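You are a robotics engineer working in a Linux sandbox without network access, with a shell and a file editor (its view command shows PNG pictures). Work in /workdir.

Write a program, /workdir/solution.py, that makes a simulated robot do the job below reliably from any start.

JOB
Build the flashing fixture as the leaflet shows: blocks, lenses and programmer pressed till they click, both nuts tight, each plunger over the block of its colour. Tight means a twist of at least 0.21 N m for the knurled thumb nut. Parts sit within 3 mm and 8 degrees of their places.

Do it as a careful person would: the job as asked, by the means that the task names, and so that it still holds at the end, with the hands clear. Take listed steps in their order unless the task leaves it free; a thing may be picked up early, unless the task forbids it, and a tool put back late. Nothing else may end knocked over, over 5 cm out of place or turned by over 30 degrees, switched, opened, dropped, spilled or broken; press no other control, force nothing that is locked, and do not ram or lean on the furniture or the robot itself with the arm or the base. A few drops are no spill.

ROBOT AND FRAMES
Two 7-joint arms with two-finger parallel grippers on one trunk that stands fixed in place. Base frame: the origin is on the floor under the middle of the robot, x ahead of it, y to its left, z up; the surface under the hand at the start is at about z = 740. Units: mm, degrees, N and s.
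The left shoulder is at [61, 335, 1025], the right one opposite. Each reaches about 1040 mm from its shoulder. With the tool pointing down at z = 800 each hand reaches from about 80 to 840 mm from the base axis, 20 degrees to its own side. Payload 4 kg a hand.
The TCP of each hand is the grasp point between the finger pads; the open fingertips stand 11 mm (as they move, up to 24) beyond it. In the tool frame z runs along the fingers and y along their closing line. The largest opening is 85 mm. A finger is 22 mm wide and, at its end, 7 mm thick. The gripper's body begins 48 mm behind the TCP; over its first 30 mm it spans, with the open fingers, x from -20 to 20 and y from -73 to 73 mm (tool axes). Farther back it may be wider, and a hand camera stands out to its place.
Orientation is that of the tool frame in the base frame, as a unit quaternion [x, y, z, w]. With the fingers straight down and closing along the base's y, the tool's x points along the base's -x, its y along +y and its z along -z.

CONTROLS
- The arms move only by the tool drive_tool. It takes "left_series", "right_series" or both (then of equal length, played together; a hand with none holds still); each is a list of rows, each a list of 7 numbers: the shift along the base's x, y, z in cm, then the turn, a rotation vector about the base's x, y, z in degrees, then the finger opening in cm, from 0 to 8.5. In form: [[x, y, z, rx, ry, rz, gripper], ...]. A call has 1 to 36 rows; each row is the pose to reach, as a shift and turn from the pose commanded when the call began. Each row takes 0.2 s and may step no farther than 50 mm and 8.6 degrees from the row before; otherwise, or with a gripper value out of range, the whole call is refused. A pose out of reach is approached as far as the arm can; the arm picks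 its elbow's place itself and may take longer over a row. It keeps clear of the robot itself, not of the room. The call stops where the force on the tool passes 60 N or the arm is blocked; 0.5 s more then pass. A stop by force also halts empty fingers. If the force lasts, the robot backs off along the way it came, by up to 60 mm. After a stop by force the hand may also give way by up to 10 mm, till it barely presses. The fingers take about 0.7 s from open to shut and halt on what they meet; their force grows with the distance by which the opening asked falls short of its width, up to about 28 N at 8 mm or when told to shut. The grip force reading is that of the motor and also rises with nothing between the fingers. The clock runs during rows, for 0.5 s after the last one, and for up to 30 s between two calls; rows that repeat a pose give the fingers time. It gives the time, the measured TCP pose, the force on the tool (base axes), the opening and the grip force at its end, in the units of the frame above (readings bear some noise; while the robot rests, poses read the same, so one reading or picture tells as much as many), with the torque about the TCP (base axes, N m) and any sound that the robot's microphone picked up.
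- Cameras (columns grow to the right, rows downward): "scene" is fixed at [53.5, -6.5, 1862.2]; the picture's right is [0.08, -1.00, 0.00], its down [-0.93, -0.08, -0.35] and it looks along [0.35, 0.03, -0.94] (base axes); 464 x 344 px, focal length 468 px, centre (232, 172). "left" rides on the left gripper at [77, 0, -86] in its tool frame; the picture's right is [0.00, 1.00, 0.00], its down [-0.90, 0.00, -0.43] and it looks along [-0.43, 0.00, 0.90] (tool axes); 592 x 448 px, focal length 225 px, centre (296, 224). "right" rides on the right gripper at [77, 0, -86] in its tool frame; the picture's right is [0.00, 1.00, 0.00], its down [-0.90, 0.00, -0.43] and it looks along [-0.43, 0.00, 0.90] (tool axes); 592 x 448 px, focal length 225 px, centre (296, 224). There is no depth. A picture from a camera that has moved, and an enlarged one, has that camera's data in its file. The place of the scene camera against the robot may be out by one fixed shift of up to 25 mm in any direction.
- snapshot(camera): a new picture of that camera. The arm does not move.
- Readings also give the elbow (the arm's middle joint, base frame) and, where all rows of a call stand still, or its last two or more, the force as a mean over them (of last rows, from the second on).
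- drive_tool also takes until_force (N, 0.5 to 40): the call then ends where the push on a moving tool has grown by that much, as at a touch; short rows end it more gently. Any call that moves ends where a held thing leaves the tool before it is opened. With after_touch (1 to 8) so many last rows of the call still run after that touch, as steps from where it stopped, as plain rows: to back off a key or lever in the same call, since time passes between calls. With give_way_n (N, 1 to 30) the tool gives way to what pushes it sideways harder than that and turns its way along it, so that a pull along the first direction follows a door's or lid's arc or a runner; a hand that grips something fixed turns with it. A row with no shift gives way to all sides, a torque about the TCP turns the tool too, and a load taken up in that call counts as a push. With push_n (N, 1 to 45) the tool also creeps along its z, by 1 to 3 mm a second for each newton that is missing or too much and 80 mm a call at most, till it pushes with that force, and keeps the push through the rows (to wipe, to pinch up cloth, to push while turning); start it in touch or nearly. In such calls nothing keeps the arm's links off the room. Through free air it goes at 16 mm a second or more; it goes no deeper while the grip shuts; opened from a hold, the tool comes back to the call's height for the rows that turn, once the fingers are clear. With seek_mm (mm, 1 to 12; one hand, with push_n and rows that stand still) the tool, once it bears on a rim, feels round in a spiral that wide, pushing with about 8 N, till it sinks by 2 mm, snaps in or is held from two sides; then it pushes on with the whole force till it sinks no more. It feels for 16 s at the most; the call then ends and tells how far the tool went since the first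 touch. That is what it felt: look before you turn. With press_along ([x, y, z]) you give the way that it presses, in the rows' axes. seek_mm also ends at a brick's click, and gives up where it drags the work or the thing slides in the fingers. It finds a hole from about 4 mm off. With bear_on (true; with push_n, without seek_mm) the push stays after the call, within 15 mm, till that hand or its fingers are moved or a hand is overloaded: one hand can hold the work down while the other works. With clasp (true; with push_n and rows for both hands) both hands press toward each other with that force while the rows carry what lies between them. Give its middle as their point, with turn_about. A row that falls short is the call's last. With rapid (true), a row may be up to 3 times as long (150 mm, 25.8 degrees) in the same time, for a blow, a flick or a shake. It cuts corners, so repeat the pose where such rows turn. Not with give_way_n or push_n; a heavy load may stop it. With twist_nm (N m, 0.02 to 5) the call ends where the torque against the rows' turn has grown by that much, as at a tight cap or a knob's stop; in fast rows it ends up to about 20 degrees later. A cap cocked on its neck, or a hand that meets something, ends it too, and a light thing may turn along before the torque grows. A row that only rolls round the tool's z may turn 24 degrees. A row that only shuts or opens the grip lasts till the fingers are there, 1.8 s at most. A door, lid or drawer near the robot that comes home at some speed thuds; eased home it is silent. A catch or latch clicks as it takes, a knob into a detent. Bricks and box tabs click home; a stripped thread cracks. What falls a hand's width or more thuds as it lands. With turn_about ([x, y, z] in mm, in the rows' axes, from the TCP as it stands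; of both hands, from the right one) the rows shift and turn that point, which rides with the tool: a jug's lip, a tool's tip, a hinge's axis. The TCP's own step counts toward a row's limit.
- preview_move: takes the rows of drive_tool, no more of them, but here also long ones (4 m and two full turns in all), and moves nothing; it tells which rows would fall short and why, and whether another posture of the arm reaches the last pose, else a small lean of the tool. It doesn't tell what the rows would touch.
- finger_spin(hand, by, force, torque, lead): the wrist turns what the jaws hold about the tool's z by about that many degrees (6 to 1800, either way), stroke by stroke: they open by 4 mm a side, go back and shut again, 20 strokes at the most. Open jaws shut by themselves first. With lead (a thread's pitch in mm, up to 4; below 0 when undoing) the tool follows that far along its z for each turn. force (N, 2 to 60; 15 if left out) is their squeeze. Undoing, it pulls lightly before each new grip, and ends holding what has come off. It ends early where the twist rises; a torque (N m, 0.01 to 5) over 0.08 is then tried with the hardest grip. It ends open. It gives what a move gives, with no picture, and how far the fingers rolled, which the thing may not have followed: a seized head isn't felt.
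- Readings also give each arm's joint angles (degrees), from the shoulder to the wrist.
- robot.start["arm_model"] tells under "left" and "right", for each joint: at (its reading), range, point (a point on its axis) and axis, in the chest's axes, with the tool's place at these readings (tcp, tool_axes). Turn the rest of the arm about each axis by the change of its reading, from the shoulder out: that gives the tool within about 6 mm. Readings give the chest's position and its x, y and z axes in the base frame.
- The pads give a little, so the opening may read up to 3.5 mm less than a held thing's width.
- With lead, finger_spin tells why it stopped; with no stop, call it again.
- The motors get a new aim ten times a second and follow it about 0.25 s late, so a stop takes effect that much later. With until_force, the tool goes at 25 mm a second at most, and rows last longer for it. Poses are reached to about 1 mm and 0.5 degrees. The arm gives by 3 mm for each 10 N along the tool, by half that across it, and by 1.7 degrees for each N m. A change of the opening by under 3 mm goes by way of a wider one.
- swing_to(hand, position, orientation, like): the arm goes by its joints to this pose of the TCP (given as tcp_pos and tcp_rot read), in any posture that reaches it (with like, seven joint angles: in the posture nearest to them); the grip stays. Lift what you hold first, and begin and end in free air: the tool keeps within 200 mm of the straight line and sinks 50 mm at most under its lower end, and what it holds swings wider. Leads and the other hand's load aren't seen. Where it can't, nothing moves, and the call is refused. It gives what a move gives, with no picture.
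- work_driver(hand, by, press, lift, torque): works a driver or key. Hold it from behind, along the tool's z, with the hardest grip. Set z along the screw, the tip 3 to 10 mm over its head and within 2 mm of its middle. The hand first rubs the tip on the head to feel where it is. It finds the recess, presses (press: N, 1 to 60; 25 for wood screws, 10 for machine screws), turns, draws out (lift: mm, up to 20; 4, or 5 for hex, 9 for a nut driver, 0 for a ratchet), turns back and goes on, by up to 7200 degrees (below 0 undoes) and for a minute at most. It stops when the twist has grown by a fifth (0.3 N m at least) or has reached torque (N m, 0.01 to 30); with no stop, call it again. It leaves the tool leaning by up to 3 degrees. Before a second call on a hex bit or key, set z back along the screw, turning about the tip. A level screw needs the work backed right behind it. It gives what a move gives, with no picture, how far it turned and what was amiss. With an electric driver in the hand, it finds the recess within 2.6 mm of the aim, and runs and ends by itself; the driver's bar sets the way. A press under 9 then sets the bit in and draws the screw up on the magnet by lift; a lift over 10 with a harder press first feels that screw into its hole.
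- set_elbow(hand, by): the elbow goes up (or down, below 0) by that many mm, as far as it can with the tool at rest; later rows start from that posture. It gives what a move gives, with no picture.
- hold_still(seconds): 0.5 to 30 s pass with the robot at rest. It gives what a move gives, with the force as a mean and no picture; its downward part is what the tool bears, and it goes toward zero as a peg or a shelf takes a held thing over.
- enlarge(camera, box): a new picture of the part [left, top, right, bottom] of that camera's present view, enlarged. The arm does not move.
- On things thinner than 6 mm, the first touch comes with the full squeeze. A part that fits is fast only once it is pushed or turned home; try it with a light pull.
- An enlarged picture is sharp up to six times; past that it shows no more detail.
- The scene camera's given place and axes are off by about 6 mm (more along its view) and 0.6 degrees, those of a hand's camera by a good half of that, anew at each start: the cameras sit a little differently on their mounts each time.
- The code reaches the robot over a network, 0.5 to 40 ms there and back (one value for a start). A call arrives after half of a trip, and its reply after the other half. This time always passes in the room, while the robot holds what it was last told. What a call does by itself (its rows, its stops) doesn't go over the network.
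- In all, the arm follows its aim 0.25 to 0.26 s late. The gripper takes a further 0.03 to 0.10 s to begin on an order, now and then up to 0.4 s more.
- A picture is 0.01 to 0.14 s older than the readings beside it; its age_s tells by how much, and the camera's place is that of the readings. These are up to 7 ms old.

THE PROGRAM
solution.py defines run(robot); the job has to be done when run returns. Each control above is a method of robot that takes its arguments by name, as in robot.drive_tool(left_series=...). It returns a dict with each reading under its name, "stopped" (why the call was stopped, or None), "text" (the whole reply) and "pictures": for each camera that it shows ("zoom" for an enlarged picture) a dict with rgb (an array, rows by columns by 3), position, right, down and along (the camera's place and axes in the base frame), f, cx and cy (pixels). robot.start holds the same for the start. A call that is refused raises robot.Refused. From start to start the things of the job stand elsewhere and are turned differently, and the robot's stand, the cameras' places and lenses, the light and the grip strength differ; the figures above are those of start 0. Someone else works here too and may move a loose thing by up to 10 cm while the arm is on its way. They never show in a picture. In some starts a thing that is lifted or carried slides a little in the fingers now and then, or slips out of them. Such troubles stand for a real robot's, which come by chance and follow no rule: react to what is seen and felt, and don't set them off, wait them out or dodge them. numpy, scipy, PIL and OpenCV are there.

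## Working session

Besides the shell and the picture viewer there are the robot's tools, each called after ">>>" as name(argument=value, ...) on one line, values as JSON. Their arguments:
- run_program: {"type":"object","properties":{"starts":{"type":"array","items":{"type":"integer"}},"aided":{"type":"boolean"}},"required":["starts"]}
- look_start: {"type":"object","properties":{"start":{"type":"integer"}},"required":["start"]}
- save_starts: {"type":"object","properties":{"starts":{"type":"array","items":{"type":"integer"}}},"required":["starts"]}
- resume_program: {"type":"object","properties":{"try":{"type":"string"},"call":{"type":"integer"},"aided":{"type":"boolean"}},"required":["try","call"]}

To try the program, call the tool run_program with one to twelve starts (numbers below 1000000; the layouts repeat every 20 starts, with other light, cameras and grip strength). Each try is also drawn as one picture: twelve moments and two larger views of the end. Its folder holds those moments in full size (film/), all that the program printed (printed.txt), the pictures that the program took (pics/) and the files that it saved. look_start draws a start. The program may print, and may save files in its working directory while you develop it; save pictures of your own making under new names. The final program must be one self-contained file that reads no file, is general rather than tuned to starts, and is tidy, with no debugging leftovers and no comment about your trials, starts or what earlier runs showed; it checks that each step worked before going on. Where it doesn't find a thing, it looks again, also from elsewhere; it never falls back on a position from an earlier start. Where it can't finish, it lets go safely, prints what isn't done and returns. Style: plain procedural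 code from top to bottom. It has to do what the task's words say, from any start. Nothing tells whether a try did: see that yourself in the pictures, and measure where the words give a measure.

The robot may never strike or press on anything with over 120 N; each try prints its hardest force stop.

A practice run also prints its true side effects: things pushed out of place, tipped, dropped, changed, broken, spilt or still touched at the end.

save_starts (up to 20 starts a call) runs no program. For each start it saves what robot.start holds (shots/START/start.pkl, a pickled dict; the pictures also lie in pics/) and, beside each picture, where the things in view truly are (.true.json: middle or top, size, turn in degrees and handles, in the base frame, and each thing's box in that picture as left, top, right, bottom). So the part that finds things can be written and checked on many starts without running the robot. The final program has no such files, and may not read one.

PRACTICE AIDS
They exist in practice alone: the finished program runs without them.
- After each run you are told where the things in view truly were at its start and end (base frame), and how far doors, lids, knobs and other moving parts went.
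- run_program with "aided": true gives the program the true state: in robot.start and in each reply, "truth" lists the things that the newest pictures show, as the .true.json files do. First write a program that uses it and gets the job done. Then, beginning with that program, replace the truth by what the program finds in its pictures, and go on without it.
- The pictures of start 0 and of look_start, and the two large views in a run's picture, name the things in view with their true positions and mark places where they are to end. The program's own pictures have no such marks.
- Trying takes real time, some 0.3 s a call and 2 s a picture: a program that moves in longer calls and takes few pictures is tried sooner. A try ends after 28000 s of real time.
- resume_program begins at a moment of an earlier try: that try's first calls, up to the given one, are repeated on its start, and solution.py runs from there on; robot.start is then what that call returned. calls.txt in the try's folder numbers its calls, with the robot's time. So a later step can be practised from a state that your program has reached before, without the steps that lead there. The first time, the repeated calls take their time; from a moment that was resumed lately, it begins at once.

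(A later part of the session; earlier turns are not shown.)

```bash
cd /workdir && cat src/d_arm.py
```

```text
# ---------------------------------------------------------------- the arms

HANDS = ("left", "right")
DOWN = turn(y=180)
MOUNT = shift(76.5, 0, -85.8) @ turn(y=-25.5) @ turn(z=90)
UPPER_ARM, FOREARM, WRIST = 421.0, 314.5, 309.5
GIVE = np.array([0.15, 0.15, 0.3])

robot_state = {}


def call(control, **arguments):
    reply = getattr(robot_state["robot"], control)(**arguments)
    if "left_tcp_pos" in reply:
        robot_state["reading"] = reply
        robot_state["heard"] += str(reply.get("heard", ""))
    return reply


def reading(hand, name):
    return np.array(robot_state["reading"][f"{hand}_{name}"], float)


def measured(hand):
    pose = shift(*reading(hand, "tcp_pos"))
    pose[:3, :3] = Rotation.from_quat(reading(hand, "tcp_rot")).as_matrix()
    return pose


def connect(robot):
    robot_state.update(robot=robot, reading=robot.start, heard="")
    things[:] = [dict(SHAPES[kind], kind=kind, paint=paint, pose=None, fitted=False, sure=False, places=[])
                 for kind, paint in KIT]
    for hand in HANDS:
        shoulder = np.add(robot.start["chest position"], robot.start["arm_model"][hand]["point"][0])
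        shoulder[2] = robot.start["chest position"][2] + robot.start["arm_model"][hand]["point"][1][2]
        camera = robot.start["pictures"][hand]
        robot_state[hand] = dict(aim=measured(hand), samples=1, gap=85.0, mount=MOUNT, shoulder=shoulder,
                                 lens=(camera["f"], np.array(camera["rgb"].shape[1::-1], float)),
                                 held=None, grip=None, failed=[])


def aim(hand):
    """The pose that the hand was last told to take."""
    return robot_state[hand]["aim"]


def forget_aim(hand):
    """Takes the aim from the readings; the hand stands off it by what the arm gives under the force."""
    pose = measured(hand)
    robot_state[hand].update(aim=pose @ shift(*-GIVE * (reading(hand, "force") @ pose[:3, :3])), samples=0)


def note_pose(hand):
    """Refines what is known of the aim by the pose of a hand that rests in free air."""
    arm = robot_state[hand]
    arm["samples"] = min(arm["samples"] + 1, 4)
    arm["aim"] = nudged(arm["aim"], between(arm["aim"], measured(hand)) / arm["samples"])


def rows_for(hand, poses, gap):
    steps = [between(aim(hand), pose) for pose in poses]
    return {f"{hand}_series": [[*map(float, step[:3] / 10), *map(float, step[3:]), float(gap) / 10] for step in steps]}


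def drive(hand, poses, gap=None, **options):
    """Plays the poses as rows, in as many calls as it takes; ends early where a call is stopped."""
    arm = robot_state[hand]
    arm["gap"] = arm["gap"] if gap is None else float(np.clip(gap, 0, 85))
    poses = list(poses)
    while True:
        count = 1
        while count < min(36, len(poses)) and np.linalg.norm(between(arm["aim"], poses[count])[3:]) < 165:
            count += 1
        reply = call("drive_tool", **rows_for(hand, poses[:count], arm["gap"]), **options)
        arm["aim"], poses = poses[count - 1], poses[count:]
        if reply["stopped"] or "out of reach" in reply["text"] or not arrived(hand, arm["aim"], 15):
            forget_aim(hand)
            return reply
        if not poses:
            return reply


def straight(start, end, step=40.0):
    whole = between(start, end)
    count = int(np.ceil(max(np.linalg.norm(whole[:3]) / step, np.linalg.norm(whole[3:]) / 7.5, 0.5)))
    return [nudged(start, whole * k / count) for k in range(1, count + 1)]


def move(hand, goal, step=40.0, gap=None, **options):
    return drive(hand, straight(aim(hand), goal, step), gap, **options)


def set_gap(hand, gap):
    return drive(hand, [aim(hand)] * 2, gap)


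def arrived(hand, goal, within):
    return np.abs(between(goal, measured(hand))).max() < within


def strain(hand, pose):
    """How near the arm comes to a joint's end or to the other arm in this pose: 0 is at ease, over 1 too near.

    The elbow is taken to be up, and the wrist to bend the usual way.
    """
    x_axis, y_axis, z_axis = pose[:3, :3].T
    shoulder = robot_state[hand]["shoulder"]
    span = pose[:3, 3] - WRIST * z_axis - shoulder
    length = np.linalg.norm(span)
    if not 255 < length < 733 or span[0] < 60:
        return 9.0
    elbow_axis = unit([-span[1], span[0], 0])
    along = (UPPER_ARM ** 2 - FOREARM ** 2 + length ** 2) / (2 * length)
    elbow = (along * span + np.sqrt(UPPER_ARM ** 2 - along ** 2) * np.cross(span, elbow_axis)) / length
    forearm = (span - elbow) / FOREARM
    wrist_axis, bend = unit(np.cross(forearm, z_axis)), angle(forearm, z_axis)
    roll = np.degrees(np.arctan2(wrist_axis @ x_axis, -wrist_axis @ y_axis))
    stoop = heading((elbow[2], elbow[:2] @ unit(span[:2])))
    from_other = np.linalg.norm(span[:2] + (-20, 2.07 * shoulder[1]))
    return max(0.0, (length - 620) / 112, (340 - length) / 75, (22 - stoop) / 17, (bend - 85) / 28, (28 - bend) / 18,
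               (abs(roll) - 100) / 62, (angle(wrist_axis, elbow_axis) - 45) / 33, (175 - from_other) / 45)


def bearing(hand, point):
    return heading(point - robot_state[hand]["shoulder"])


def lean_of(pose):
    """The rotation vector that takes a tool pointing down to this one's slant."""
    return unit(np.cross(-UP, pose[:3, 2])) * angle(-UP, pose[:3, 2])


def tool_pose(hand, point, roll=0.0, lean=(0.0, 0.0, 0.0)):
    """The tool at a point; with no roll, its camera is on the side away from the shoulder."""
    slant = turn(*lean)
    wrist = point + WRIST * slant[:3, 2]
    return shift(*point) @ slant @ turn(z=bearing(hand, wrist) + roll + 180) @ DOWN


def roll_of(hand, pose):
    unrolled = tool_pose(hand, pose[:3, 3], 0, lean_of(pose))
    return -heading(unrolled[:3, :3].T @ pose[:3, 0])


def glide(hand, start, end):
    """Poses along a straight line, turning the way that keeps the wrist off its stop."""
    ends = [np.array([*pose[:3, 3], roll_of(hand, pose), *lean_of(pose)]) for pose in (start, end)]
    count = len(straight(start, end))
    while True:
        blends = np.linspace(ends[0], ends[1], count + 1)
        poses = [tool_pose(hand, b[:3], b[3], b[4:]) for b in blends]
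        sharpest = max(np.linalg.norm(between(a, b)[3:]) for a, b in zip(poses, poses[1:]))
        if sharpest < 8:
            return poses[1:]
        count = max(count + 1, int(count * min(sharpest / 7.5, 3)))


def at_height(pose, z):
    return shift(z=z - pose[2, 3]) @ pose


def cloud(*ignore):
    """Points on everything that is known to stand on the table."""
    clouds = [apply(thing["pose"], thing["skin"]) for thing in things
              if thing["pose"] is not None and all(thing is not other for other in ignore)]
    return np.vstack(clouds + [np.zeros((0, 3))])


def clearance(solids, pose, points, enough=30.0):
    """The room between solids at a pose and the points or the table, as far as it matters."""
    solids = np.array(solids)
    slant = pose[2, :3]
    sideways = np.where(solids[:, 6], solids[:, 3] * np.hypot(*slant[:2]), solids[:, 3:5] @ np.abs(slant[:2]))
    room = min(enough, (pose[2, 3] + solids[:, :3] @ slant - sideways - solids[:, 5] * abs(slant[2])).min() - TABLE)
    local = apply(inverse(pose), points)
    low, high = solids[:, :3] - solids[:, 3:6] - enough, solids[:, :3] + solids[:, 3:6] + enough
    local = local[((local > low.min(0)) & (local < high.max(0))).all(1)]
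    for solid, a, b in zip(solids, low, high):
        near = local[((local > a) & (local < b)).all(1)]
        if len(near):
            room = min(room, distance_to([solid], near).min())
    return room


def hand_room(hand, pose, points, gap=None, enough=30.0):
    """The room round a hand and what it holds."""
    arm = robot_state[hand]
    gap = reading(hand, "finger_gap") if gap is None else gap
    room = clearance(finger_solids(float(gap)) + WRIST_SOLIDS, pose, points, enough)
    if arm["held"]:
        room = min(room, clearance(arm["held"]["solids"], pose @ arm["grip"], points, enough))
    return room


def ways_between(hand, start, goal):
    """Corners for a way from one pose to another: low and direct ones first, then ones by a pose drawn at random."""
    low, high = sorted((start[2, 3], goal[2, 3]))
    for z in [high] + [z for z in TABLE + np.array([100, 140, 185, 230, 290, 350]) if z > low + 15]:
        yield [at_height(start, z), at_height(goal, z)]
        if z < high:
            yield [at_height(pose, max(z, pose[2, 3])) for pose in (start, goal)]
    chance = np.random.default_rng(0)
    for _ in range(400):
        point = (start[:3, 3] + goal[:3, 3]) / 2 + chance.normal(0, 130, 3)
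        hub = tool_pose(hand, np.array([*point[:2], TABLE + chance.uniform(130, 330)]), chance.uniform(-70, 70))
        yield [shift(z=chance.uniform(0, max(hub[2, 3] - start[2, 3], 0))) @ start, hub,
               shift(z=chance.uniform(0, max(hub[2, 3] - goal[2, 3], 0))) @ goal]


def route(hand, goal, gap=None):
    """The poses of a free way to the goal that the arm can follow. None if there is none."""
    start = aim(hand)
    points = cloud(robot_state[hand]["held"])
    if strain(hand, goal) > 1.15 or hand_room(hand, goal, points, gap) < 0:
        return None
    allowed = max(1.0, strain(hand, start), strain(hand, goal)) + 0.08
    needed = min(22.0, hand_room(hand, start, points, gap), hand_room(hand, goal, points, gap)) - 2
    for corners in ways_between(hand, start, goal):
        if any(strain(hand, corner) > allowed for corner in corners):
            continue
        poses, last = [], start
        for corner in corners + [goal]:
            if np.abs(between(last, corner)).max() > 0.01:
                poses += poses[-1:] + glide(hand, last, corner)
                last = corner
        if all(strain(hand, p) < allowed for p in poses) and all(hand_room(hand, p, points, gap) > needed for p in poses):
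            return poses + [goal]
    return None


def raise_elbow(hand):
    """Brings the elbow back up where it has swung aside."""
    shoulder = robot_state[hand]["shoulder"]
    span = unit(aim(hand)[:3, 3] - WRIST * aim(hand)[:3, 2] - shoulder)
    elbow = reading(hand, "elbow") - shoulder
    if angle(elbow - span * (elbow @ span), UP - span * span[2]) > 30:
        call("set_elbow", hand=hand, by=200)
        forget_aim(hand)


def park_pose(hand):
    shoulder = robot_state[hand]["shoulder"]
    return tool_pose(hand, shoulder + (260, 390 * np.sign(shoulder[1]), 50))


def swing_aside(hand):
    """Raises a hand high above the table and swings the arm into its usual posture beside the robot."""
    park = park_pose(hand)
    move(hand, at_height(aim(hand), TABLE + 350))
    if measured(hand)[2, 3] < TABLE + 320:
        drive(hand, route(hand, park) or [aim(hand)])
    if measured(hand)[2, 3] > TABLE + 320:
        with suppress(robot_state["robot"].Refused):
            call("swing_to", hand=hand, position=park[:3, 3].tolist(), like=[-56, 23, 0, 75, 0, 80, 0],
                 orientation=Rotation.from_matrix(park[:3, :3]).as_quat().tolist())
    forget_aim(hand)


def twisted(hand):
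    """Whether the arm's shoulder or wrist has turned over."""
    joints = reading(hand, "joint angles")
    return joints[1] < 0 or abs(joints[0]) > 130 or joints[5] < 0 or abs(joints[4]) > 125


def go_back(hand, poses):
    """Takes a hand that fell short back along the poses by which it came."""
    last = int(np.argmin([np.linalg.norm(between(aim(hand), pose) * (1, 1, 1, 5, 5, 5)) for pose in poses]))
    back = poses[:max(last, 1)][::-1]
    drive(hand, straight(aim(hand), back[0]) + back[1:])


def travel(hand, goal, gap=None):
    """Takes a hand to the goal through free air, the other hand out of its way. True if it got there."""
    other = HANDS[hand == "left"]
    if apart(aim(other), park_pose(other)) > 30:
        drive(other, route(other, park_pose(other)) or [aim(other)])
        if twisted(other) or not arrived(other, park_pose(other), 30):
            log("PARK", other, reading(other, "joint angles")) #DEV
            swing_aside(other)
    for attempt in range(3):
        start, poses = aim(hand), route(hand, goal, gap)
        if poses is None or drive(hand, poses, gap)["stopped"]:
            log("TRAVEL", hand, poses is None, aim(hand)[:3, 3], goal[:3, 3]) #DEV
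            return False
        if arrived(hand, goal, 8) and (attempt == 2 or not twisted(hand)):
            raise_elbow(hand)
            return True
        log("SHORT", hand, reading(hand, "joint angles"), goal[:3, 3]) #DEV
        go_back(hand, [start] + poses)
        if attempt or twisted(hand):
            swing_aside(hand)
        else:
            call("set_elbow", hand=hand, by=200)
            forget_aim(hand)
    return False


# ---------------------------------------------------------------- taking pictures

def take_picture(hand, points, margin=0.0):
    """A picture from the hand's camera, enlarged to show these points and a margin in mm round them."""
    tool, (focal_length, full) = measured(hand), robot_state[hand]["lens"]
    view = dict(eye=tool @ robot_state[hand]["mount"], f=focal_length, centre=full / 2)
    pixels = np.clip(project(view, np.atleast_2d(points)), 0, full)
    pad = margin * scale_at(view, np.atleast_2d(points).mean(0))
    size = full * np.clip(((np.ptp(pixels, axis=0) + 2 * pad) / full).max(), 1 / 6, 0.99)
    corner = np.clip((pixels.min(0) + pixels.max(0) - size) / 2, 0, full - size)
    zoom = call("enlarge", camera=hand, box=[*map(float, corner), *map(float, corner + size)])["pictures"]["zoom"]
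    axes = Rotation.from_matrix(np.array([zoom["right"], zoom["down"], zoom["along"]]).T).as_matrix()
    tool[:3, :3] = axes @ MOUNT[:3, :3].T
    picture = dict(hand=hand, tool=tool, f=zoom["f"], centre=np.array([zoom["cx"], zoom["cy"]]) - 0.5,
                   rgb=np.ascontiguousarray(zoom["rgb"], np.uint8), gap=float(reading(hand, "finger_gap")))
    return develop(picture)


def develop(picture):
    """Adds what the fitting needs: the camera's pose, a smoothed image and its grain."""
    image = cv2.GaussianBlur(picture["rgb"].astype(np.float32), (0, 0), 0.9)
    picture.update(eye=picture["tool"] @ robot_state[picture["hand"]]["mount"], image=image, copies={},
                   grain=2 * float(np.median(np.linalg.norm(image[:, 2:] - image[:, :-2], axis=2))))
    return picture


def settle(hand):
    call("hold_still", seconds=0.5)
    note_pose(hand)


def view_pose(hand, target, distance, roll, lean):
    """The tool's pose that puts its camera at a distance from the target, looking along the tool's z."""
    pose = tool_pose(hand, target, roll, lean)
    for _ in range(3):
        point = target - pose[:3, :3] @ (MOUNT[:3, 3] + (0, 0, distance))
        pose = tool_pose(hand, point, roll, lean)
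    return pose


def look_down(hand, target, distance, half_size, square=False):
    """A picture of the table round the target, from as nearly overhead as the hand can get; or None.

    If square, the picture's sides run along the table's.
    """
    points, outward = cloud(robot_state[hand]["held"]), turn(z=bearing(hand, target))[:3, 1]
    views = []
    for slant in (0, 10, 20, -8, -16, -25) if square else (0, 10, 20, 30, 42, -8, -16, -25):
        for roll in [-bearing(hand, target)] if square else range(-120, 121, 30):
            pose = view_pose(hand, target, distance, roll, -slant * outward)
            if strain(hand, pose) < 0.85:
                views.append((abs(slant) / 10 + strain(hand, pose) + abs(roll - roll_of(hand, aim(hand))) / 150, pose))
    free = (pose for _, pose in sorted(views, key=lambda view: view[0]) if hand_room(hand, pose, points) > 22)
    for _, pose in zip(range(3), free):
        if travel(hand, pose):
            settle(hand)
            corners = np.array([(i, j, 0) for i in (-1, 1) for j in (-1, 1)]) * (0.72 * half_size, half_size, 0)
            return take_picture(hand, target + corners @ pose[:3, :3].T)
    return None


def look_round(hand, target, distance, margin, count, subject=None):
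    """Pictures of a place, one from overhead and the others from the slants that differ most."""
    points, outward = cloud(robot_state[hand]["held"]), turn(z=bearing(hand, target))[:3, :3]
    poses = [view_pose(hand, target, distance, roll, outward @ (x, y, 0))
             for x in (-25, 0, 25) for y in (-32, -12, 0, 18) for roll in (-60, 0, 60)]
    poses = [pose for pose in poses if strain(hand, pose) < 0.85 and hand_room(hand, pose, points) > 22
             and in_sight(apply(pose, MOUNT[:3, 3]), target[None] + 6 * UP, subject)[0]]
    pictures = []
    while poses and len(pictures) < count:
        worth = [min([angle(pose[:3, 2], seen["tool"][:3, 2]) + count / 12 * angle(pose[:3, 1], seen["tool"][:3, 1])
                      for seen in pictures] or [-angle(pose[:3, 2], -UP)]) - 12 * strain(hand, pose)
                 - np.linalg.norm(between(aim(hand), pose)[3:]) / 5 for pose in poses]
        if travel(hand, poses.pop(int(np.argmax(worth)))):
            settle(hand)
            pictures.append(take_picture(hand, target, margin))
    return pictures
```

```bash
cd /workdir && cat src/e_planning.py src/e_search.py
```

```text
# ---------------------------------------------------------------- planning how to take and set a part

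HOVER = 65.0


def twins(thing, pose):
    """The poses in which a thing is just as it is in this one."""
    if not thing["period"]:
        pose = pose @ turn(z=heading(pose[2, :2]))
    poses = [pose @ turn(z=yaw) for yaw in range(0, 360, thing["period"] or 15)]
    if thing.get("flips") and angle(pose[:3, 2], UP) > 30:
        poses += [twin @ shift(z=2 * thing["middle"][2]) @ turn(x=180) for twin in poses]
    return poses


def grips(thing):
    """Ways to hold a thing, in families of like slant.

    Each is a cost, the thing's pose in the tool's frame, and its width between the fingers.
    """
    families = []
    for rank, (yaw, width, low, high) in enumerate(thing["holds"]):
        band, tip, fingers = np.outer(np.linspace(low, high, 41), UP), fingertip_reach(width), finger_solids(width + 1)
        for pitch in (0, *(sign * slant for slant in (12, 24, 35, 45, 55, 67, 79, 90, 112, 135) for sign in (-1, 1))):
            ways = []
            for price, aside, bite in ((0, 0, 6), (1.5, -6.5, 6), (1.5, 6.5, 6)) + ((2, 0, 3),) * (abs(pitch) > 50):
                for height in np.arange(high + 2, max(low + 1, high - 14), -1.5):
                    grip = inverse(shift(z=height) @ turn(z=yaw) @ DOWN @ turn(y=pitch) @ shift(aside, 0, bite - tip))
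                    touching = apply(grip, band)
                    contact = (high - low) * ((np.abs(touching[:, 0]) < 10.5) & (touching[:, 2] < tip)).mean()
                    if contact > 4 and distance_to(fingers, apply(grip, thing["skin"])).min() > 0:
                        ways.append((rank + price + 12 / contact + abs(touching[20, 0]) / 30, grip, width))
            families += [sorted(ways, key=lambda way: way[0])] if ways else []
    return families


def effort_of(hand, pose, rise):
    """The cost of working in this pose and above it; infinite where the arm cannot."""
    lean = angle(pose[:3, 2], -UP)
    if lean > 60 or abs(pose[2, 1]) > 0.55:
        return np.inf
    effort = max(strain(hand, pose), strain(hand, shift(z=rise) @ pose))
    if effort > 0.97:
        return np.inf
    failures = sum(0.5 + (np.abs(between(pose, failed)).max() < 20)
                   for failed in robot_state[hand]["failed"] if apart(pose, failed) < 30)
    return 2 * effort ** 3 + lean / 50 + 4 * abs(pose[2, 1]) + abs(roll_of(hand, pose)) / 300 + failures


def squeeze_of(pose, width, gap, points, least):
    """The cost of the lack of room for the hand in this pose, with the fingers shut on a width and opened.

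    It is infinite where the fingers have less than the least room.
    """
    fingers = finger_solids(width) + finger_solids(gap)[1:]
    at_fingers = clearance(fingers, pose, points[0], 1.5)
    at_wrist = clearance(WRIST_SOLIDS, pose, points[1], 8) if at_fingers > least else 0
    if at_wrist < 3:
        return np.inf
    on_the_way = clearance(fingers, shift(z=4.5) @ pose, points[0], 5)
    return 4 * max(0.0, 0.9 - at_fingers) + max(0.0, 7 - at_wrist) + 5 / max(on_the_way, 0.1) - 1


def nearby(points, pose):
    """The points that the fingers may meet at a thing in this pose, and those that the wrist may."""
    distance = np.linalg.norm(points[:, :2] - pose[:2, 3], axis=1)
    return points[distance < 125], points[(distance < 360) & (points[:, 2] > TABLE + 12)]


def stances(hand, poses, grip, rise):
    """Those of a thing's poses in which the arm can work with this grip, with their costs, cheapest first."""
    efforts = [(effort_of(hand, pose @ inverse(grip), rise), pose) for pose in poses]
    return sorted([effort for effort in efforts if effort[0] < np.inf], key=lambda effort: effort[0])


def best_stance(efforts, grip, width, points, choices, least, limit):
    """The cheapest of the stances below the limit, with room for the hand.

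    Each choice is a cost, a height above the pose and an opening; the last needs the least room.
    Gives the cost, the thing's pose, the height and the opening.
    """
    best = (limit, None, 0.0, 0.0)
    for effort, pose in efforts:
        for cost, height, gap in choices[::-1] if effort < best[0] else ():
            total = effort + cost + squeeze_of(shift(z=height) @ pose @ inverse(grip), width, gap, points, least)
            if total == np.inf:
                break
            best = (total, pose, height, gap) if total < best[0] else best
    return best


def plan_move(thing, start, seat, hands=HANDS, limit=8.0):
    """The best way for one hand to take a thing from its start to a seat, or None."""
    points = cloud(thing)
    at_start, at_seat = nearby(points, start), nearby(points, seat["pose"])
    starts, ends = twins(thing, start), twins(thing, seat["pose"])
    options = []
    for family in grips(thing):
        cost, grip, _ = family[0]
        for hand in hands if seat["way"] != "screw" or grip[2, 2] < -0.999 else ():
            takes = stances(hand, starts, grip, HOVER)
            puts = stances(hand, ends, grip, seat["depth"] + 15) if takes else []
            if puts:
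                options.append((cost + takes[0][0] + puts[0][0], hand, family, takes, puts))
    plan = None
    for _, hand, family, takes, puts in sorted(options, key=lambda option: option[0]):
        for cost, grip, width in family:
            if cost + takes[0][0] + puts[0][0] > limit - (0.5 if plan else 0):
                break
            if seat["way"] == "screw" and abs(grip[0, 3]) > 0.1:
                continue
            openings = [(price, 0.0, width + extra) for price, extra in ((0, 16), (0.4, 10), (1.2, 6), (2, 4))]
            heights = [-1.5] if seat["way"] == "click" else np.arange(0, seat["slide"] + 1, 3.0)
            releases = [(abs(height) / 20, height, width + 7) for height in heights]
            take, begin, _, gap = best_stance(takes, grip, width, at_start, openings, 0.1, limit - cost - puts[0][0])
            if begin is not None:
                put, end, height, _ = best_stance(puts, grip, width, at_seat, releases, 0.9, limit - cost - take)
                if end is not None:
                    limit = cost + take + put
                    plan = dict(cost=limit, hand=hand, grip=grip, width=width, gap=gap, start=begin, end=end,
                                release=height, seat=seat)
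    return plan


def free_spots(thing, count=4):
    """Roomy places on the table or the trays, within both arms' reach if it may be."""
    points = cloud(thing)
    points = points[points[:, 2] > TABLE + 5, :2]
    near = max(min(apply(other["pose"], other["skin"])[:, 0].min() for other in things[:3]) + 30, 330)
    spots = np.array([(x, y) for x in np.arange(near, 720, 20) for y in range(-400, 500, 20)])
    room = cKDTree(points).query(spots)[0] - np.linalg.norm(thing["skin"][:, :2] - thing["middle"][:2], axis=1).max()
    worth = np.minimum(room, 60) - np.linalg.norm(spots - (450, 0), axis=1) / 12 - 1000 * (room < 20)
    chosen = []
    for _ in range(count):
        best = spots[np.argmax(worth)]
        chosen += [np.array([*best, *ground(np.array([[*best, TABLE + 5]]), thing)])] if worth.max() > -500 else []
        worth[np.linalg.norm(spots - best, axis=1) < 110] = -1000
    return chosen


def lying(thing, spot, slant, yaw):
    """The pose in which a thing rests on a spot with this slant."""
    pose = turn(z=yaw) @ slant @ shift(*-thing["middle"])
    return shift(*spot) @ shift(z=-apply(pose, thing["skin"])[:, 2].min()) @ pose


def resting_place(pose):
    return dict(pose=pose, depth=20, slide=0, way="rest")


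def plan_relay(thing, start, seat):
    """A move to a free spot from where the thing can be taken to its seat or, failing that, be righted; or None."""
    spots = free_spots(thing)
    for rank, (*tilt, period) in enumerate(thing["rests"]):
        slant = turn(*tilt)
        if rank and not 60 < tilt_of(slant) < min(100, tilt_of(start) - 45):
            continue
        for spot in spots:
            plans = []
            for yaw in (180, 120, -120, 60, -60, 0) if tilt_of(slant) else (90,):
                pose = lying(thing, spot, slant, yaw)
                onward = dict(cost=0) if rank else plan_move(thing, pose, seat, limit=7)
                first = onward and plan_move(thing, start, resting_place(pose), limit=14)
                plans += [dict(first, cost=onward["cost"] + first["cost"] / 2)] if first else []
            if plans:
                return min(plans, key=lambda plan: plan["cost"])
    return None


# ---------------------------------------------------------------- looking for things

def thing_of(kind):
    return next(thing for thing in things if thing["kind"] == kind)


def name_of(thing):
    return f"{thing['paint']} {thing['kind']}" if thing["kind"] in ("block", "lens", "plunger") else thing["kind"]


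def loose_parts():
    """The parts that are neither fitted nor in a hand."""
    return [thing for thing in things if "holds" in thing and not thing["fitted"]
            and all(robot_state[hand]["held"] is not thing for hand in HANDS)]


def hands_for(place):
    """The hands, the one that reaches a place more easily first; a busy one last."""
    return sorted(HANDS, key=lambda hand: abs(np.linalg.norm(place[:2] - robot_state[hand]["shoulder"][:2]) - 480)
                  + np.linalg.norm(place - aim(hand)[:3, 3]) / 4 + 500 * bool(robot_state[hand]["held"]))


def lose(thing, places):
    """Notes that a thing is no longer where it was, and where to look for it first."""
    log("LOSE", name_of(thing), np.round(places), truth_error(thing, shift(*places[0]))) #DEV
    thing.update(pose=None, fitted=False, sure=False, places=list(places))


def overview(offset=0):
    """Pictures of the whole table from high up."""
    pictures = []
    for hand, side in zip(HANDS, (1, -1)):
        for x, y in ((360, 450), (360, 150), (620, 150), (620, 450), (860, 450), (860, 150)):
            pictures.append(look_down(hand, np.array([x - offset, side * (y + offset), TABLE]), 440, 250, square=True))
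    return [picture for picture in pictures if picture]


def update_from(pictures):
    """Gives up the loose parts that the pictures don't show in their places, and looks in them for all lost ones."""
    for thing in loose_parts():
        if thing["pose"] is not None and max(support(thing, thing["pose"], picture)[1] for picture in pictures) > 0.85:
            views = showing(pictures, thing, thing["pose"])
            if rating(thing, settle_on(thing, thing["pose"], views), views) < 0.25:
                lose(thing, [middle_of(thing)])
    lost = [thing for thing in loose_parts() if thing["pose"] is None]
    for thing in lost:
        if "surround" in thing:
            find_large(thing, pictures, 0.45)
    for any_way in (False, True):
        find_small([thing for thing in lost if "surround" not in thing], pictures, any_way)
    for thing in lost:
        thing["sure"] = False


def inspect(thing, place):
    """Looks closely at a place, from three sides, for a thing that may lie there any way up. True if it does."""
    pictures = []
    for hand in hands_for(place):
        if len(pictures) < 2:
            pictures += look_round(hand, place, 190 + thing["radius"], 40 + thing["radius"], 3, thing)
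    if not pictures:
        return thing["pose"] is not None
    thing["pose"] = None
    if "surround" in thing:
        find_large(thing, pictures, 0.45)
    else:
        find_small([thing], pictures, True, thing["paint"])
    log("INSPECT", name_of(thing), len(pictures), thing["pose"] is not None and (thing["score"], tilt_of(thing["pose"]), truth_error(thing, thing["pose"]))) #DEV
    return thing["pose"] is not None


def look_about(place, half_size):
    """A picture of the table round a place, by whichever hand gets there, in a list."""
    for hand in hands_for(place):
        picture = look_down(hand, np.array([*place[:2], TABLE]), 350, half_size)
        if picture:
            return [picture]
    return []


def rounds(thing, pictures):
    """Pictures to look for a thing in: those given, new ones round its last places, then ones of the whole table."""
    places = thing["places"] if thing["pose"] is None else [middle_of(thing)]
    yield pictures
    for place in places:
        yield look_about(place, 160 + thing["radius"])
    yield overview(40)


def leads(thing, pictures):
    """The places where a thing seems to be, the likeliest first."""
    for views in rounds(thing, pictures):
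        if thing["pose"] is None and views:
            update_from(views)
        if thing["pose"] is not None:
            yield middle_of(thing)
        yield from unexplained(thing, views)[:3]


def search(thing, pictures=()):
    """Makes sure of a thing's pose, by a close look at each place where it seems to be."""
    score, pose = 0.0, None
    for place in leads(thing, pictures):
        if inspect(thing, place) and thing["score"] > score:
            score, pose = thing["score"], thing["pose"]
        thing["pose"] = None
        if score > (0.62 if thing["paint"] == "white" else 0):
            break
    thing.update(pose=pose, sure=pose is not None, places=[])
    log("SEARCH", name_of(thing), thing["sure"]) #DEV


def survey():
    """Finds all things on the table and calibrates the hand cameras on the base. True if the parts are all there."""
    for hand in HANDS:
        swing_aside(hand)
    base, pictures = thing_of("base"), []
    for offset in (0, 70):
        pictures += overview(offset)
        if not pictures:
            continue
        for hand in HANDS:
            robot_state[hand]["grey"] = table_grey([picture for picture in pictures if picture["hand"] == hand] or pictures)
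        find_large(thing_of("leaflet"), pictures, 0.15)
        find_large(base, pictures, 0.3)
        if base["pose"] is not None:
            break
    else:
        return False
    deck = apply(base["pose"], DECK * UP)
    calibrate(base, pictures + [view for hand in HANDS[::-1] for view in look_round(hand, deck, 270, 100, 4, base)])
    log("CAL", [between(MOUNT, robot_state[hand]["mount"]) for hand in HANDS], truth_error(base, base["pose"])) #DEV
    for kind, least in (("plate", 0.4), ("bar", 0.4), ("rack tray", 0.3), ("rail tray", 0.3), ("leaflet", 0.15)):
        find_large(thing_of(kind), pictures, least)
    log("LARGE", [round(thing.get("score", 0), 2) for thing in things[:6]]) #DEV
    find_table(pictures)
    find_small([thing for thing in loose_parts() if "surround" not in thing], pictures)
    log("SMALL", [(name_of(thing), round(thing.get("score", 0), 2)) for thing in loose_parts() if not thing["sure"]]) #DEV
    for thing in loose_parts():
        if thing["pose"] is None:
            search(thing, pictures)
    return all(thing["pose"] is not None for thing in loose_parts())
```

```bash
cd /workdir && cat src/f_work.py
```

```text
# ---------------------------------------------------------------- taking parts

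def nearest_twin(thing, pose, like):
    """The twin of a pose that is turned most like another."""
    if pose[:3, 2] @ like[:3, 2] < 0 and thing.get("flips"):
        pose = pose @ shift(z=2 * thing["middle"][2]) @ turn(x=180)
    yaw = heading(pose[:3, :3].T @ like[:3, 0] + np.cross(pose[:3, :3].T @ like[:3, 1], UP))
    return pose @ turn(z=thing["period"] * round(yaw / thing["period"]) if thing["period"] else yaw)


def look_at(hand, thing, pose, margin):
    settle(hand)
    return take_picture(hand, apply(pose, thing["skin"]), margin)


def height_over(hand, pose):
    return measured(hand)[2, 3] - pose[2, 3]


def lower(hand, goal, force, step=5.0):
    """Moves the hand down to the goal till it feels a push. Gives how far above the goal it stays."""
    samples = robot_state[hand]["samples"]
    if "row's line" in str(move(hand, goal, step, until_force=force)["stopped"]):
        robot_state[hand].update(aim=at_height(goal, measured(hand)[2, 3]), samples=min(samples, 1))
    return height_over(hand, goal)


def rise(hand, height):
    move(hand, shift(z=height) @ aim(hand), 20)


def gripping(hand, width):
    return -4 < reading(hand, "finger_gap") - width < 2.5


def give_up_held(hand):
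    """Notes that the hand's thing has fallen, somewhere between where it was taken and here."""
    arm = robot_state[hand]
    here = apply(measured(hand) @ arm["grip"], arm["held"]["middle"])
    lose(arm["held"], [here, (arm["taken"] + here) / 2, arm["taken"]][:1 + 2 * (np.linalg.norm(here - arm["taken"]) > 130)])
    arm.update(held=None, grip=None)
    set_gap(hand, arm["width"] + 7)
    rise(hand, max(0, TABLE + 150 - aim(hand)[2, 3]))


def holding(hand):
    """Whether the fingers still have their thing."""
    if robot_state[hand]["held"] and not gripping(hand, robot_state[hand]["width"]):
        give_up_held(hand)
    return bool(robot_state[hand]["held"])


def pose_below(hand, thing):
    """Where a new picture shows a thing to be that the hand is about to take; None if it is gone."""
    was = thing["pose"]
    picture = look_at(hand, thing, was, 25)
    poses = [grounded(thing, fit(thing, guess, [picture], (4, 4, 0.2, 0.3, 0.3, 10), (2.5, 1.5, 1.0, 0.6))[0])
             for guess in (was, slide(thing, was, picture, 12)[1])]
    pose = max(poses, key=lambda pose: rating(thing, pose, [picture]))
    log("PICK", name_of(thing), between(was, pose), rating(thing, pose, [picture]), truth_error(thing, pose)) #DEV
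    return pose if rating(thing, pose, [picture]) > 0.42 else None


def grasp(hand, thing, start, plan):
    """Shuts the fingers on a thing and sees how it lies between them. True if it lies as it should."""
    set_gap(hand, 0)
    if not gripping(hand, plan["width"]):
        return False
    picture = look_at(hand, thing, start, 9)
    tool = picture["tool"]
    grip = nudged(plan["grip"], between(plan["grip"], inverse(tool) @ start) * (1, 0, 1, 0, 1, 0))
    pose = fit(thing, tool @ grip, [picture], (2, 2, 0.1, 0.1, 0.1, 0.1), (2.5, 1.5, 0.8, 0.5, 0.4))[0]
    borne = support(thing, pose, picture)[0]
    log("GRIP", name_of(thing), between(grip, inverse(tool) @ pose), borne) #DEV
    if borne < 0.42 or apart(pose, tool @ grip) > 3:
        return False
    robot_state[hand].update(held=thing, grip=inverse(tool) @ pose, width=plan["width"], borne=borne,
                             taken=middle_of(thing), aslant=tilt_of(start) > 1)
    return True


def take(thing, plan):
    """Grasps a thing as planned. True if it is in the hand."""
    hand, failed = plan["hand"], robot_state[plan["hand"]]["failed"]
    goal = plan["start"] @ inverse(plan["grip"])
    if not travel(hand, shift(z=HOVER) @ goal, plan["gap"]):
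        failed.append(goal)
        return False
    was, pose = middle_of(thing), pose_below(hand, thing)
    if pose is None:
        failed.append(goal)
        lose(thing, [was])
        return False
    thing["pose"] = pose
    start = nearest_twin(thing, pose, plan["start"])
    if np.linalg.norm(middle_of(thing) - was) > 4 or np.abs(between(plan["start"], start)[3:]).max() > 8:
        return False
    if lower(hand, start @ inverse(plan["grip"]), 6) < 4 and grasp(hand, thing, start, plan):
        thing["pose"] = None
        return True
    failed.append(goal)
    set_gap(hand, plan["gap"])
    rise(hand, HOVER)
    lose(thing, [was])
    return False


def lift(hand):
    """Lifts the thing just grasped clear of all round it. True if it is still in the hand."""
    thing, pose, points = robot_state[hand]["held"], measured(hand) @ robot_state[hand]["grip"], cloud()
    heights = [z for z in np.arange(HOVER, 130, 15) if clearance(thing["solids"], shift(z=z) @ pose, points) > 5]
    rise(hand, min(heights, default=HOVER))
    return holding(hand)


def pivot_of(thing, grip, width):
    """The point, in the tool's frame, about which a thing can pitch between the fingers."""
    _, _, low, high = min(thing["holds"], key=lambda hold: abs(hold[1] - width))
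    band = apply(grip, np.outer(np.linspace(low, high, 21), UP))
    near = np.argsort(np.linalg.norm(band - (0, 0, fingertip_reach(width) - 6), axis=1))
    return shift(*band[near[:int(np.clip(250 / (high - low), 1, 21))]].mean(0))


def refitted(thing, grip, picture, guesses, give):
    """The best of the grips fitted from these guesses, which may pitch by give degrees, and its score."""
    tool, results = picture["tool"], []
    for guess in guesses:
        pose = fit(thing, tool @ guess, [picture], (1.5, 0.4, 3, 0.1, give, 0.1), (2.5, 1.5, 1, 0.7, 0.5, 0.4), tool[:3, :3])[0]
        change = np.abs(between(grip, inverse(tool) @ pose)[[0, 2, 4]])
        doubt = min(np.square(change / (16, 50, 60 if give > 2 else 30)).sum(), 0.2)
        results.append((support(thing, pose, picture)[0] - doubt, inverse(tool) @ pose))
    return max(results, key=lambda result: result[0])


def look_in_hand(hand):
    """Checks how the thing lies in the hand, and follows it where it has slid or pitched between the fingers."""
    arm = robot_state[hand]
    thing, grip = arm["held"], arm["grip"]
    picture = look_at(hand, thing, measured(hand) @ grip, 12)
    tool, pivot = picture["tool"], pivot_of(thing, grip, arm["width"])
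    pose = fit(thing, tool @ grip, [picture], (0.02, 0.5, 3, 0.1, 0.1, 0.1), (1.5, 0.8, 0.5, 0.4), tool[:3, :3])[0]
    borne, slid = support(thing, pose, picture)[0], np.linalg.norm(between(tool @ grip, pose)[:3]) > 1.0
    log("HAND", name_of(thing), between(grip, inverse(tool) @ pose)[:3], borne, truth_error(thing, tool @ grip)) #DEV
    options = [(support(thing, tool @ grip, picture)[0] + 0.04, grip)] if not slid else []
    if slid or borne < 0.8 * arm["borne"]:
        options.append(refitted(thing, grip, picture, [shift(x, 0, z) @ grip for x in (0, -4, 4) for z in range(-9, 10, 3)], 2))
    for span in (24, 96):
        lacking = max(score for score, _ in options) < 0.75 * arm["borne"]
        if lacking or (span == 24 and arm["aslant"]):
            guesses = [pivot @ turn(y=pitch) @ inverse(pivot) @ grip for pitch in range(-span, span + 1, 8)]
            options.append(refitted(thing, grip, picture, guesses, 8))
    score, best = max(options, key=lambda option: option[0])
    log("SLID", between(grip, best), score, truth_error(thing, tool @ best)) if best is not grip else 0 #DEV
    if best is not grip and score > 0.35:
        arm.update(grip=best, borne=score)


def loosen(hand):
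    """Takes the load off the fingers and opens them a little."""
    drive(hand, [at_height(aim(hand), measured(hand)[2, 3])] * 3, robot_state[hand]["width"] + 7)


def let_go(hand):
    """Leaves the held thing where it is and draws the hand up."""
    arm = robot_state[hand]
    arm["held"]["pose"] = measured(hand) @ arm["grip"]
    arm.update(held=None, grip=None)
    loosen(hand)
    rise(hand, HOVER)


def set_down(hand, pose):
    """Carries the held thing to a free place and leaves it there in this pose."""
    arm = robot_state[hand]
    thing = arm["held"]
    there = travel(hand, shift(z=30) @ pose @ inverse(arm["grip"]))
    if holding(hand) and there:
        look_in_hand(hand)
        goal = pose @ inverse(arm["grip"])
        if workable(hand, goal) and lower(hand, shift(z=7) @ goal, 5) < 2:
            lower(hand, shift(z=-5) @ goal, 3, 1.0)
        if holding(hand) and height_over(hand, goal) < 8:
            let_go(hand)
            thing.update(pose=pose, sure=False)


def put_back(hand, start):
    """Sets the held thing down on a free spot, in the best rest that the hand can give it; or else in its old place."""
    arm = robot_state[hand]
    thing, points = arm["held"], cloud(arm["held"])
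    for *tilt, period in thing["rests"]:
        for spot in free_spots(thing):
            poses = [twin for yaw in range(0, max(period, 1), 30) for twin in twins(thing, lying(thing, spot, turn(*tilt), yaw))]
            pose = best_stance(stances(hand, poses, arm["grip"], 30), arm["grip"], arm["width"], nearby(points, shift(*spot)),
                               [(0, 0.0, arm["width"] + 7)], 0.1, 20)[1]
            if pose is not None:
                set_down(hand, pose)
            if not arm["held"]:
                return
    set_down(hand, start)


# ---------------------------------------------------------------- fitting parts

STROKE = 82.0
LEAD = 1.25
TWISTS = (0.32, 0.24)


def seats():
    """The places of the parts in the leaflet's order.

    Each lies on a host; a part goes depth mm into it, and may slide the last slide mm by itself.
    """
    table = [("block", colour, "base", (x, 0, DECK), 6, 0, "click") for colour, x in SOCKETS.items()]
    table += [("programmer", "orange", "base", (*HEADER, DECK + 0.8), 6.5, 0, "click")]
    table += [("lens", colour, "base", (*LAMPS[colour], DECK + 3), 10, 0, "click") for colour in ("red", "green")]
    table += [("bush", "brass", "base", (x, 0, DECK), 92, 21, "slide") for x in POSTS]
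    table += [("plate", "orange", "base", (0, 0, DECK + 16), 76, 0, "slide")]
    table += [("ring", "white", "plate", (x, 0, 1.3), 6.7, 0, "slide") for x in SOCKETS.values()]
    table += [("sleeve", "dark", "base", (x, 0, DECK + 24), 68, 9, "slide") for x in POSTS]
    table += [("bar", "bright", "base", (0, 0, DECK + 64), 28, 0, "slide")]
    table += [("nut", "white", "base", (x, 0, DECK + 74), 18, 0, "screw") for x in POSTS]
    table += [("plunger", colour, "bar", (x, 0, 10), 38, 15, "slide") for colour, x in SOCKETS.items()]
    return [dict(kind=kind, paint=paint, host=thing_of(host), place=shift(*place), depth=depth, slide=slide, way=way)
            for kind, paint, host, place, depth, slide, way in table]


def move_base(pose):
    """Gives the base a new pose; what is fitted goes along with it."""
    base = thing_of("base")
    for thing in things:
        if thing["fitted"]:
            thing["pose"] = pose @ inverse(base["pose"]) @ thing["pose"]
    base["pose"] = pose


def find_base():
    """Finds the base again after it has been moved."""
    base = thing_of("base")
    found = dict(base, pose=None)
    was, base["pose"] = base["pose"], None
    find_large(found, look_about(was[:3, 3], 280), 0.35)
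    base["pose"] = was
    log("BASE", found["pose"] is not None and between(was, found["pose"])) #DEV
    if found["pose"] is not None:
        move_base(nearest_twin(dict(period=180), found["pose"], was))


def look_at_seat(hand, seat):
    """Measures anew where the base and the seat's host stand. False if the base is not where it was."""
    base, host = thing_of("base"), seat["host"]
    picture = take_picture(hand, seat["pose"][:3, 3] + np.outer((0, seat["depth"]), UP), 70 if host is base and seat["place"][0, 3] else 125)
    pose = fit(base, base["pose"], [picture], (1.5, 1.5, 0.1, 0.03, 0.03, 0.5), (4, 2.5, 1.5, 0.8, 0.5))[0]
    log("HOST", between(base["pose"], pose)[[0, 1, 5]], support(base, pose, picture), truth_error(base, pose)) #DEV
    if support(base, pose, picture)[0] < 0.35:
        return False
    move_base(pose)
    if host is not base:
        pose = fit(host, host["pose"], [picture], (0.4, 0.4, 0.1, 0.03, 0.03, 0.2), (1.0, 0.7, 0.5))[0]
        log("HOST2", between(host["pose"], pose)[[0, 1, 5]], support(host, pose, picture), truth_error(host, pose)) #DEV
        if support(host, pose, picture)[0] > 0.45 and apart(pose, host["pose"]) < 1.2:
            host["pose"] = pose
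    seat["pose"] = host["pose"] @ seat["place"]
    return True


def clear_height(hand, pose, lowest):
    """The least height above a pose at which no post hides the held thing from the camera."""
    arm, base = robot_state[hand], thing_of("base")
    for height in np.arange(lowest, lowest + 100, 15):
        local = inverse(base["pose"]) @ shift(z=height) @ pose
        eye = (local @ inverse(arm["grip"]) @ arm["mount"])[:3, 3]
        posts = [rod(16, 0, 120, x) for x in POSTS if abs(x - local[0, 3]) > 20 and arm["held"]["radius"] < 60]
        if not posts or not hidden_by(posts, eye, apply(local, arm["held"]["skin"])).any():
            break
    return height


def feel_for_hole(hand, goal, force):
    """Feels round for the hole with a part that is caught on its rim. Gives the goal below where the hand ends."""
    reply = drive(hand, [aim(hand)] * 2, push_n=force, seek_mm=3, press_along=[0, 0, -1])
    forget_aim(hand)
    log("SEEK", between(goal, measured(hand)), reading(hand, "force"), reply["stopped"]) #DEV
    return shift(*(measured(hand)[:2, 3] - goal[:2, 3])) @ goal


def slide_in(hand, goal, depth, lowest, enough):
    """Feeds a part in gently, down to the lowest height above its seat. True if it gets low enough."""
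    last = np.inf
    for _ in range(6):
        entry = max(depth - 8, lowest)
        if height_over(hand, goal) < entry + 2 or lower(hand, shift(z=entry) @ goal, 7, 1.0) < 2:
            if entry > lowest or height_over(hand, goal) > enough:
                lower(hand, shift(z=lowest) @ goal, 8, 2.5)
        above = height_over(hand, goal)
        log("FEED", above, reading(hand, "force")) #DEV
        if above < enough or not gripping(hand, robot_state[hand]["width"]):
            break
        if last - above < 1:
            goal = feel_for_hole(hand, goal, 5)
        else:
            goal = shift(*GIVE * (1, 1, 0) * reading(hand, "force")) @ goal
        last = above
    return height_over(hand, goal) < enough


def clicked():
    return robot_state["heard"].rfind("snap") > robot_state["heard"].rfind("pop")


def press_in(hand, goal, depth):
    """Presses a part down till it clicks, at need with the fingers set higher on it. True if it clicked."""
    arm, raised = robot_state[hand], False
    for force in (12, 16, 16, 20):
        lower(hand, shift(z=-2 - force / 3.3) @ at_height(goal, min(goal[2, 3], aim(hand)[2, 3])), force, 1.0)
        log("PRESS", force, height_over(hand, goal), robot_state["heard"]) #DEV
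        if clicked() or not gripping(hand, arm["width"]):
            break
        if height_over(hand, goal) > depth - 2.5:
            goal = feel_for_hole(hand, goal, 10)
        elif force > 12 and not raised:
            pose, raised = measured(hand) @ arm["grip"], True
            loosen(hand)
            move(hand, shift(z=2.5) @ aim(hand))
            set_gap(hand, 0)
            goal, arm["grip"] = goal @ arm["grip"] @ inverse(pose) @ measured(hand), inverse(measured(hand)) @ pose
            log("RAISED", between(turn(), arm["grip"])) #DEV
    return clicked()


def roll_to(hand, point, roll, step, lead=0.0, **options):
    """Rolls the upright tool at a point to an angle, in rows of step degrees, along a thread with this lead."""
    start = roll_of(hand, aim(hand))
    rolls = np.linspace(start, roll, 2 + int(abs(roll - start) / step))
    return drive(hand, [tool_pose(hand, point + lead * (r - start) / 360 * UP, r) for r in rolls], **options)


def regrip(hand, point):
    """Opens the fingers, rolls them back for a new stroke, and shuts them. True if they have the nut."""
    set_gap(hand, robot_state[hand]["width"] + 9)
    roll_to(hand, point, STROKE, 23.5)
    set_gap(hand, 0)
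    return gripping(hand, robot_state[hand]["width"])


def spin_tight(hand, seat):
    """Spins the nut on its thread down, stroke by stroke, and twists it tight. True if the wrist felt the twist."""
    arm = robot_state[hand]
    nut = measured(hand) @ arm["grip"]
    point = np.array([*(nut[:2, 3] + seat["pose"][:2, 3]) / 2, measured(hand)[2, 3]])
    lowest = point[2] - nut[2, 3] + seat["pose"][2, 3] + 1.5
    for stroke in range(24):
        if stroke and not regrip(hand, point):
            return False
        stopped = roll_to(hand, point, -STROKE, 23.5, LEAD, twist_nm=0.13)["stopped"]
        point[2] = max(point[2] - LEAD * 2 * STROKE / 360, lowest)
        for twist in TWISTS if stopped else ():
            if regrip(hand, point) and "torque" in str(roll_to(hand, point, STROKE - 66, 2, twist_nm=twist)["stopped"]):
                log("TIGHT", stroke, twist, reading(hand, "grip_force"), STROKE - roll_of(hand, aim(hand))) #DEV
                return True
            log("SLIP", stroke, twist, reading(hand, "grip_force")) #DEV
    return False


def pose_in_seat(hand, thing, seat):
    """The pose in which a new picture shows a part to be in or over its seat; None if it isn't there."""
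    picture = look_at(hand, thing, seat["pose"], 15 + seat["slide"])
    poses = [fit(thing, shift(z=z) @ seat["pose"], [picture], (0.4, 0.4, 1.5, 0.3, 0.3, 1))[0]
             for z in np.arange(0, min(seat["depth"] + 3, 40), 3)]
    scores = [support(thing, pose, picture)[0] for pose in poses]
    pose = poses[np.argmax(np.add(scores, 0.1 * (np.arange(len(poses)) == 0)))]
    log("END", name_of(thing), between(seat["pose"], pose)[:3], np.array(scores), truth_error(thing, pose)) #DEV
    return pose if max(scores) > 0.45 else None


def is_seated(pose, seat):
    return pose is not None and np.linalg.norm(pose[:3, 3] - seat["pose"][:3, 3]) < 2.5 and tilt_of(pose) < 5


def follow_seat(hand, seat):
    """Measures the seat anew from where the hand hovers over it; if the base has been moved, the hand goes along."""
    if not look_at_seat(hand, seat):
        hover = inverse(seat["pose"]) @ aim(hand)
        rise(hand, max(0, TABLE + 200 - aim(hand)[2, 3]))
        find_base()
        seat["pose"] = seat["host"]["pose"] @ seat["place"]
        if travel(hand, seat["pose"] @ hover):
            settle(hand)
            look_at_seat(hand, seat)


def workable(hand, goal):
    """Whether the arm reaches a pose, with room for its wrist."""
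    return strain(hand, goal) < 1.1 and clearance(WRIST_SOLIDS, goal, cloud(robot_state[hand]["held"])) > 0


def feed_in(plan):
    """Carries the held part to its seat and feeds it in. True if it is in."""
    hand, seat, end = plan["hand"], plan["seat"], plan["end"]
    arm, depth = robot_state[hand], seat["depth"]
    for _ in range(4):
        there = travel(hand, shift(z=clear_height(hand, end, depth + 14)) @ end @ inverse(arm["grip"]))
        if not holding(hand) or not there:
            return False
        look_in_hand(hand)
        follow_seat(hand, seat)
        if not holding(hand):
            return False
        end = nearest_twin(arm["held"], seat["pose"], end)
        goal = end @ inverse(arm["grip"])
        if not workable(hand, shift(z=max(plan["release"], 0)) @ goal):
            return False
        if apart(goal, aim(hand)) > 15 or angle(goal[:3, 2], aim(hand)[:3, 2]) > 6:
            continue
        move(hand, at_height(goal, aim(hand)[2, 3]), 10)
        if arm["samples"] < 4:
            settle(hand)
        lower(hand, shift(z=depth + 5) @ goal, 6)
        if not holding(hand):
            return False
        log("ENTER", between(shift(z=depth + 5) @ goal, measured(hand))) #DEV
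        robot_state["heard"] = ""
        if seat["way"] == "click":
            inside = press_in(hand, goal, depth)
        elif seat["way"] == "screw":
            inside = slide_in(hand, goal, depth, 5, 11.5)
        else:
            inside = slide_in(hand, goal, depth, plan["release"] or -1.5, plan["release"] + min(6, depth - 3))
        log("HOME", inside, between(goal, measured(hand)), reading(hand, "force")) #DEV
        if not holding(hand) or inside:
            return bool(arm["held"])
        move(hand, at_height(aim(hand), goal[2, 3] + depth + 14), 10)
    return False


def make_fast(hand, thing, seat):
    """Tightens the held part in its seat if it is a nut, lets go, and checks it. True if it is fitted."""
    tight = seat["way"] != "screw" or spin_tight(hand, seat)
    let_go(hand)
    pose = pose_in_seat(hand, thing, seat)
    if not is_seated(pose, seat):
        follow_seat(hand, seat)
        pose = pose_in_seat(hand, thing, seat)
    fitted = clicked() if seat["way"] == "click" else tight and is_seated(pose, seat)
    if fitted:
        thing.update(pose=at_height(pose, seat["pose"][2, 3]) if is_seated(pose, seat) else seat["pose"], fitted=True)
    elif pose is None:
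        lose(thing, [seat["pose"][:3, 3]])
    else:
        thing.update(pose=pose, sure=True)
    return fitted


def parts_for(seat):
    return [thing for thing in loose_parts() if (thing["kind"], thing["paint"]) == (seat["kind"], seat["paint"])]


def choose(seat):
    """The part to fetch next for a seat, and the plan for it; None and None if there is none."""
    for thing in parts_for(seat) + [thing for thing in loose_parts() if thing["places"]]:
        if not thing["sure"]:
            search(thing)
    seat["pose"] = seat["host"]["pose"] @ seat["place"]
    wanted = [thing for thing in parts_for(seat) if thing["pose"] is not None]
    there = [thing for thing in wanted if apart(thing["pose"], seat["pose"]) < 10]
    for plan_for in (plan_move,) if there and seat["way"] == "screw" else (plan_move, plan_relay):
        plans = [(thing, plan_for(thing, thing["pose"], seat)) for thing in there or wanted]
        if any(plan for _, plan in plans):
            return min((pair for pair in plans if pair[1]), key=lambda pair: pair[1]["cost"])
    return None, None


def forget_failures():
    for hand in HANDS:
        robot_state[hand]["failed"] = []


def assemble(seat):
    """Brings a part to its seat. True if it is fitted."""
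    forget_failures()
    doubts = 0
    for _ in range(14):
        thing, plan = choose(seat)
        if plan is None:
            log("NOPLAN", name_of(seat)) #DEV
            doubts += 1
            if doubts > 3:
                return False
            forget_failures()
            for thing in parts_for(seat):
                thing["sure"] = False
            continue
        hand, start = plan["hand"], plan["start"]
        log("JOB", name_of(thing), plan["seat"]["way"], hand, round(plan["cost"], 1), plan["release"], between(turn(), plan["grip"])) #DEV
        on_thread = seat["way"] == "screw" and apart(start, seat["pose"]) < 3 and start[2, 3] < seat["pose"][2, 3] + 11
        if not take(thing, plan) or not (on_thread or lift(hand)):
            continue
        if plan["seat"] is not seat:
            set_down(hand, plan["end"])
        elif not (on_thread or feed_in(plan)):
            robot_state[hand]["failed"].append(plan["end"] @ inverse(plan["grip"]))
        elif make_fast(hand, thing, seat):
            return True
        if holding(hand):
            put_back(hand, start)
        if holding(hand):
            return False
    return False


# ---------------------------------------------------------------- the job

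def withdraw():
    """Lowers whatever is still held till it rests, lets go of it, and takes both hands away from the work."""
    for hand in HANDS:
        if holding(hand):
            lower(hand, at_height(aim(hand), TABLE), 4)
            let_go(hand)
    for hand in HANDS:
        travel(hand, park_pose(hand))


def run(robot):
    connect(robot)
    to_do = seats()
    try:
        if survey():
            dump_state(len(to_do)) #DEV
            while to_do and assemble(to_do[0]):
                to_do.pop(0)
                dump_state(len(to_do)) #DEV
    except robot.Refused as refusal:
        print("The robot refused a call:", refusal)
    withdraw()
    print("Not done: " + ", ".join(map(name_of, to_do)) if to_do else "The fixture is built.")
```

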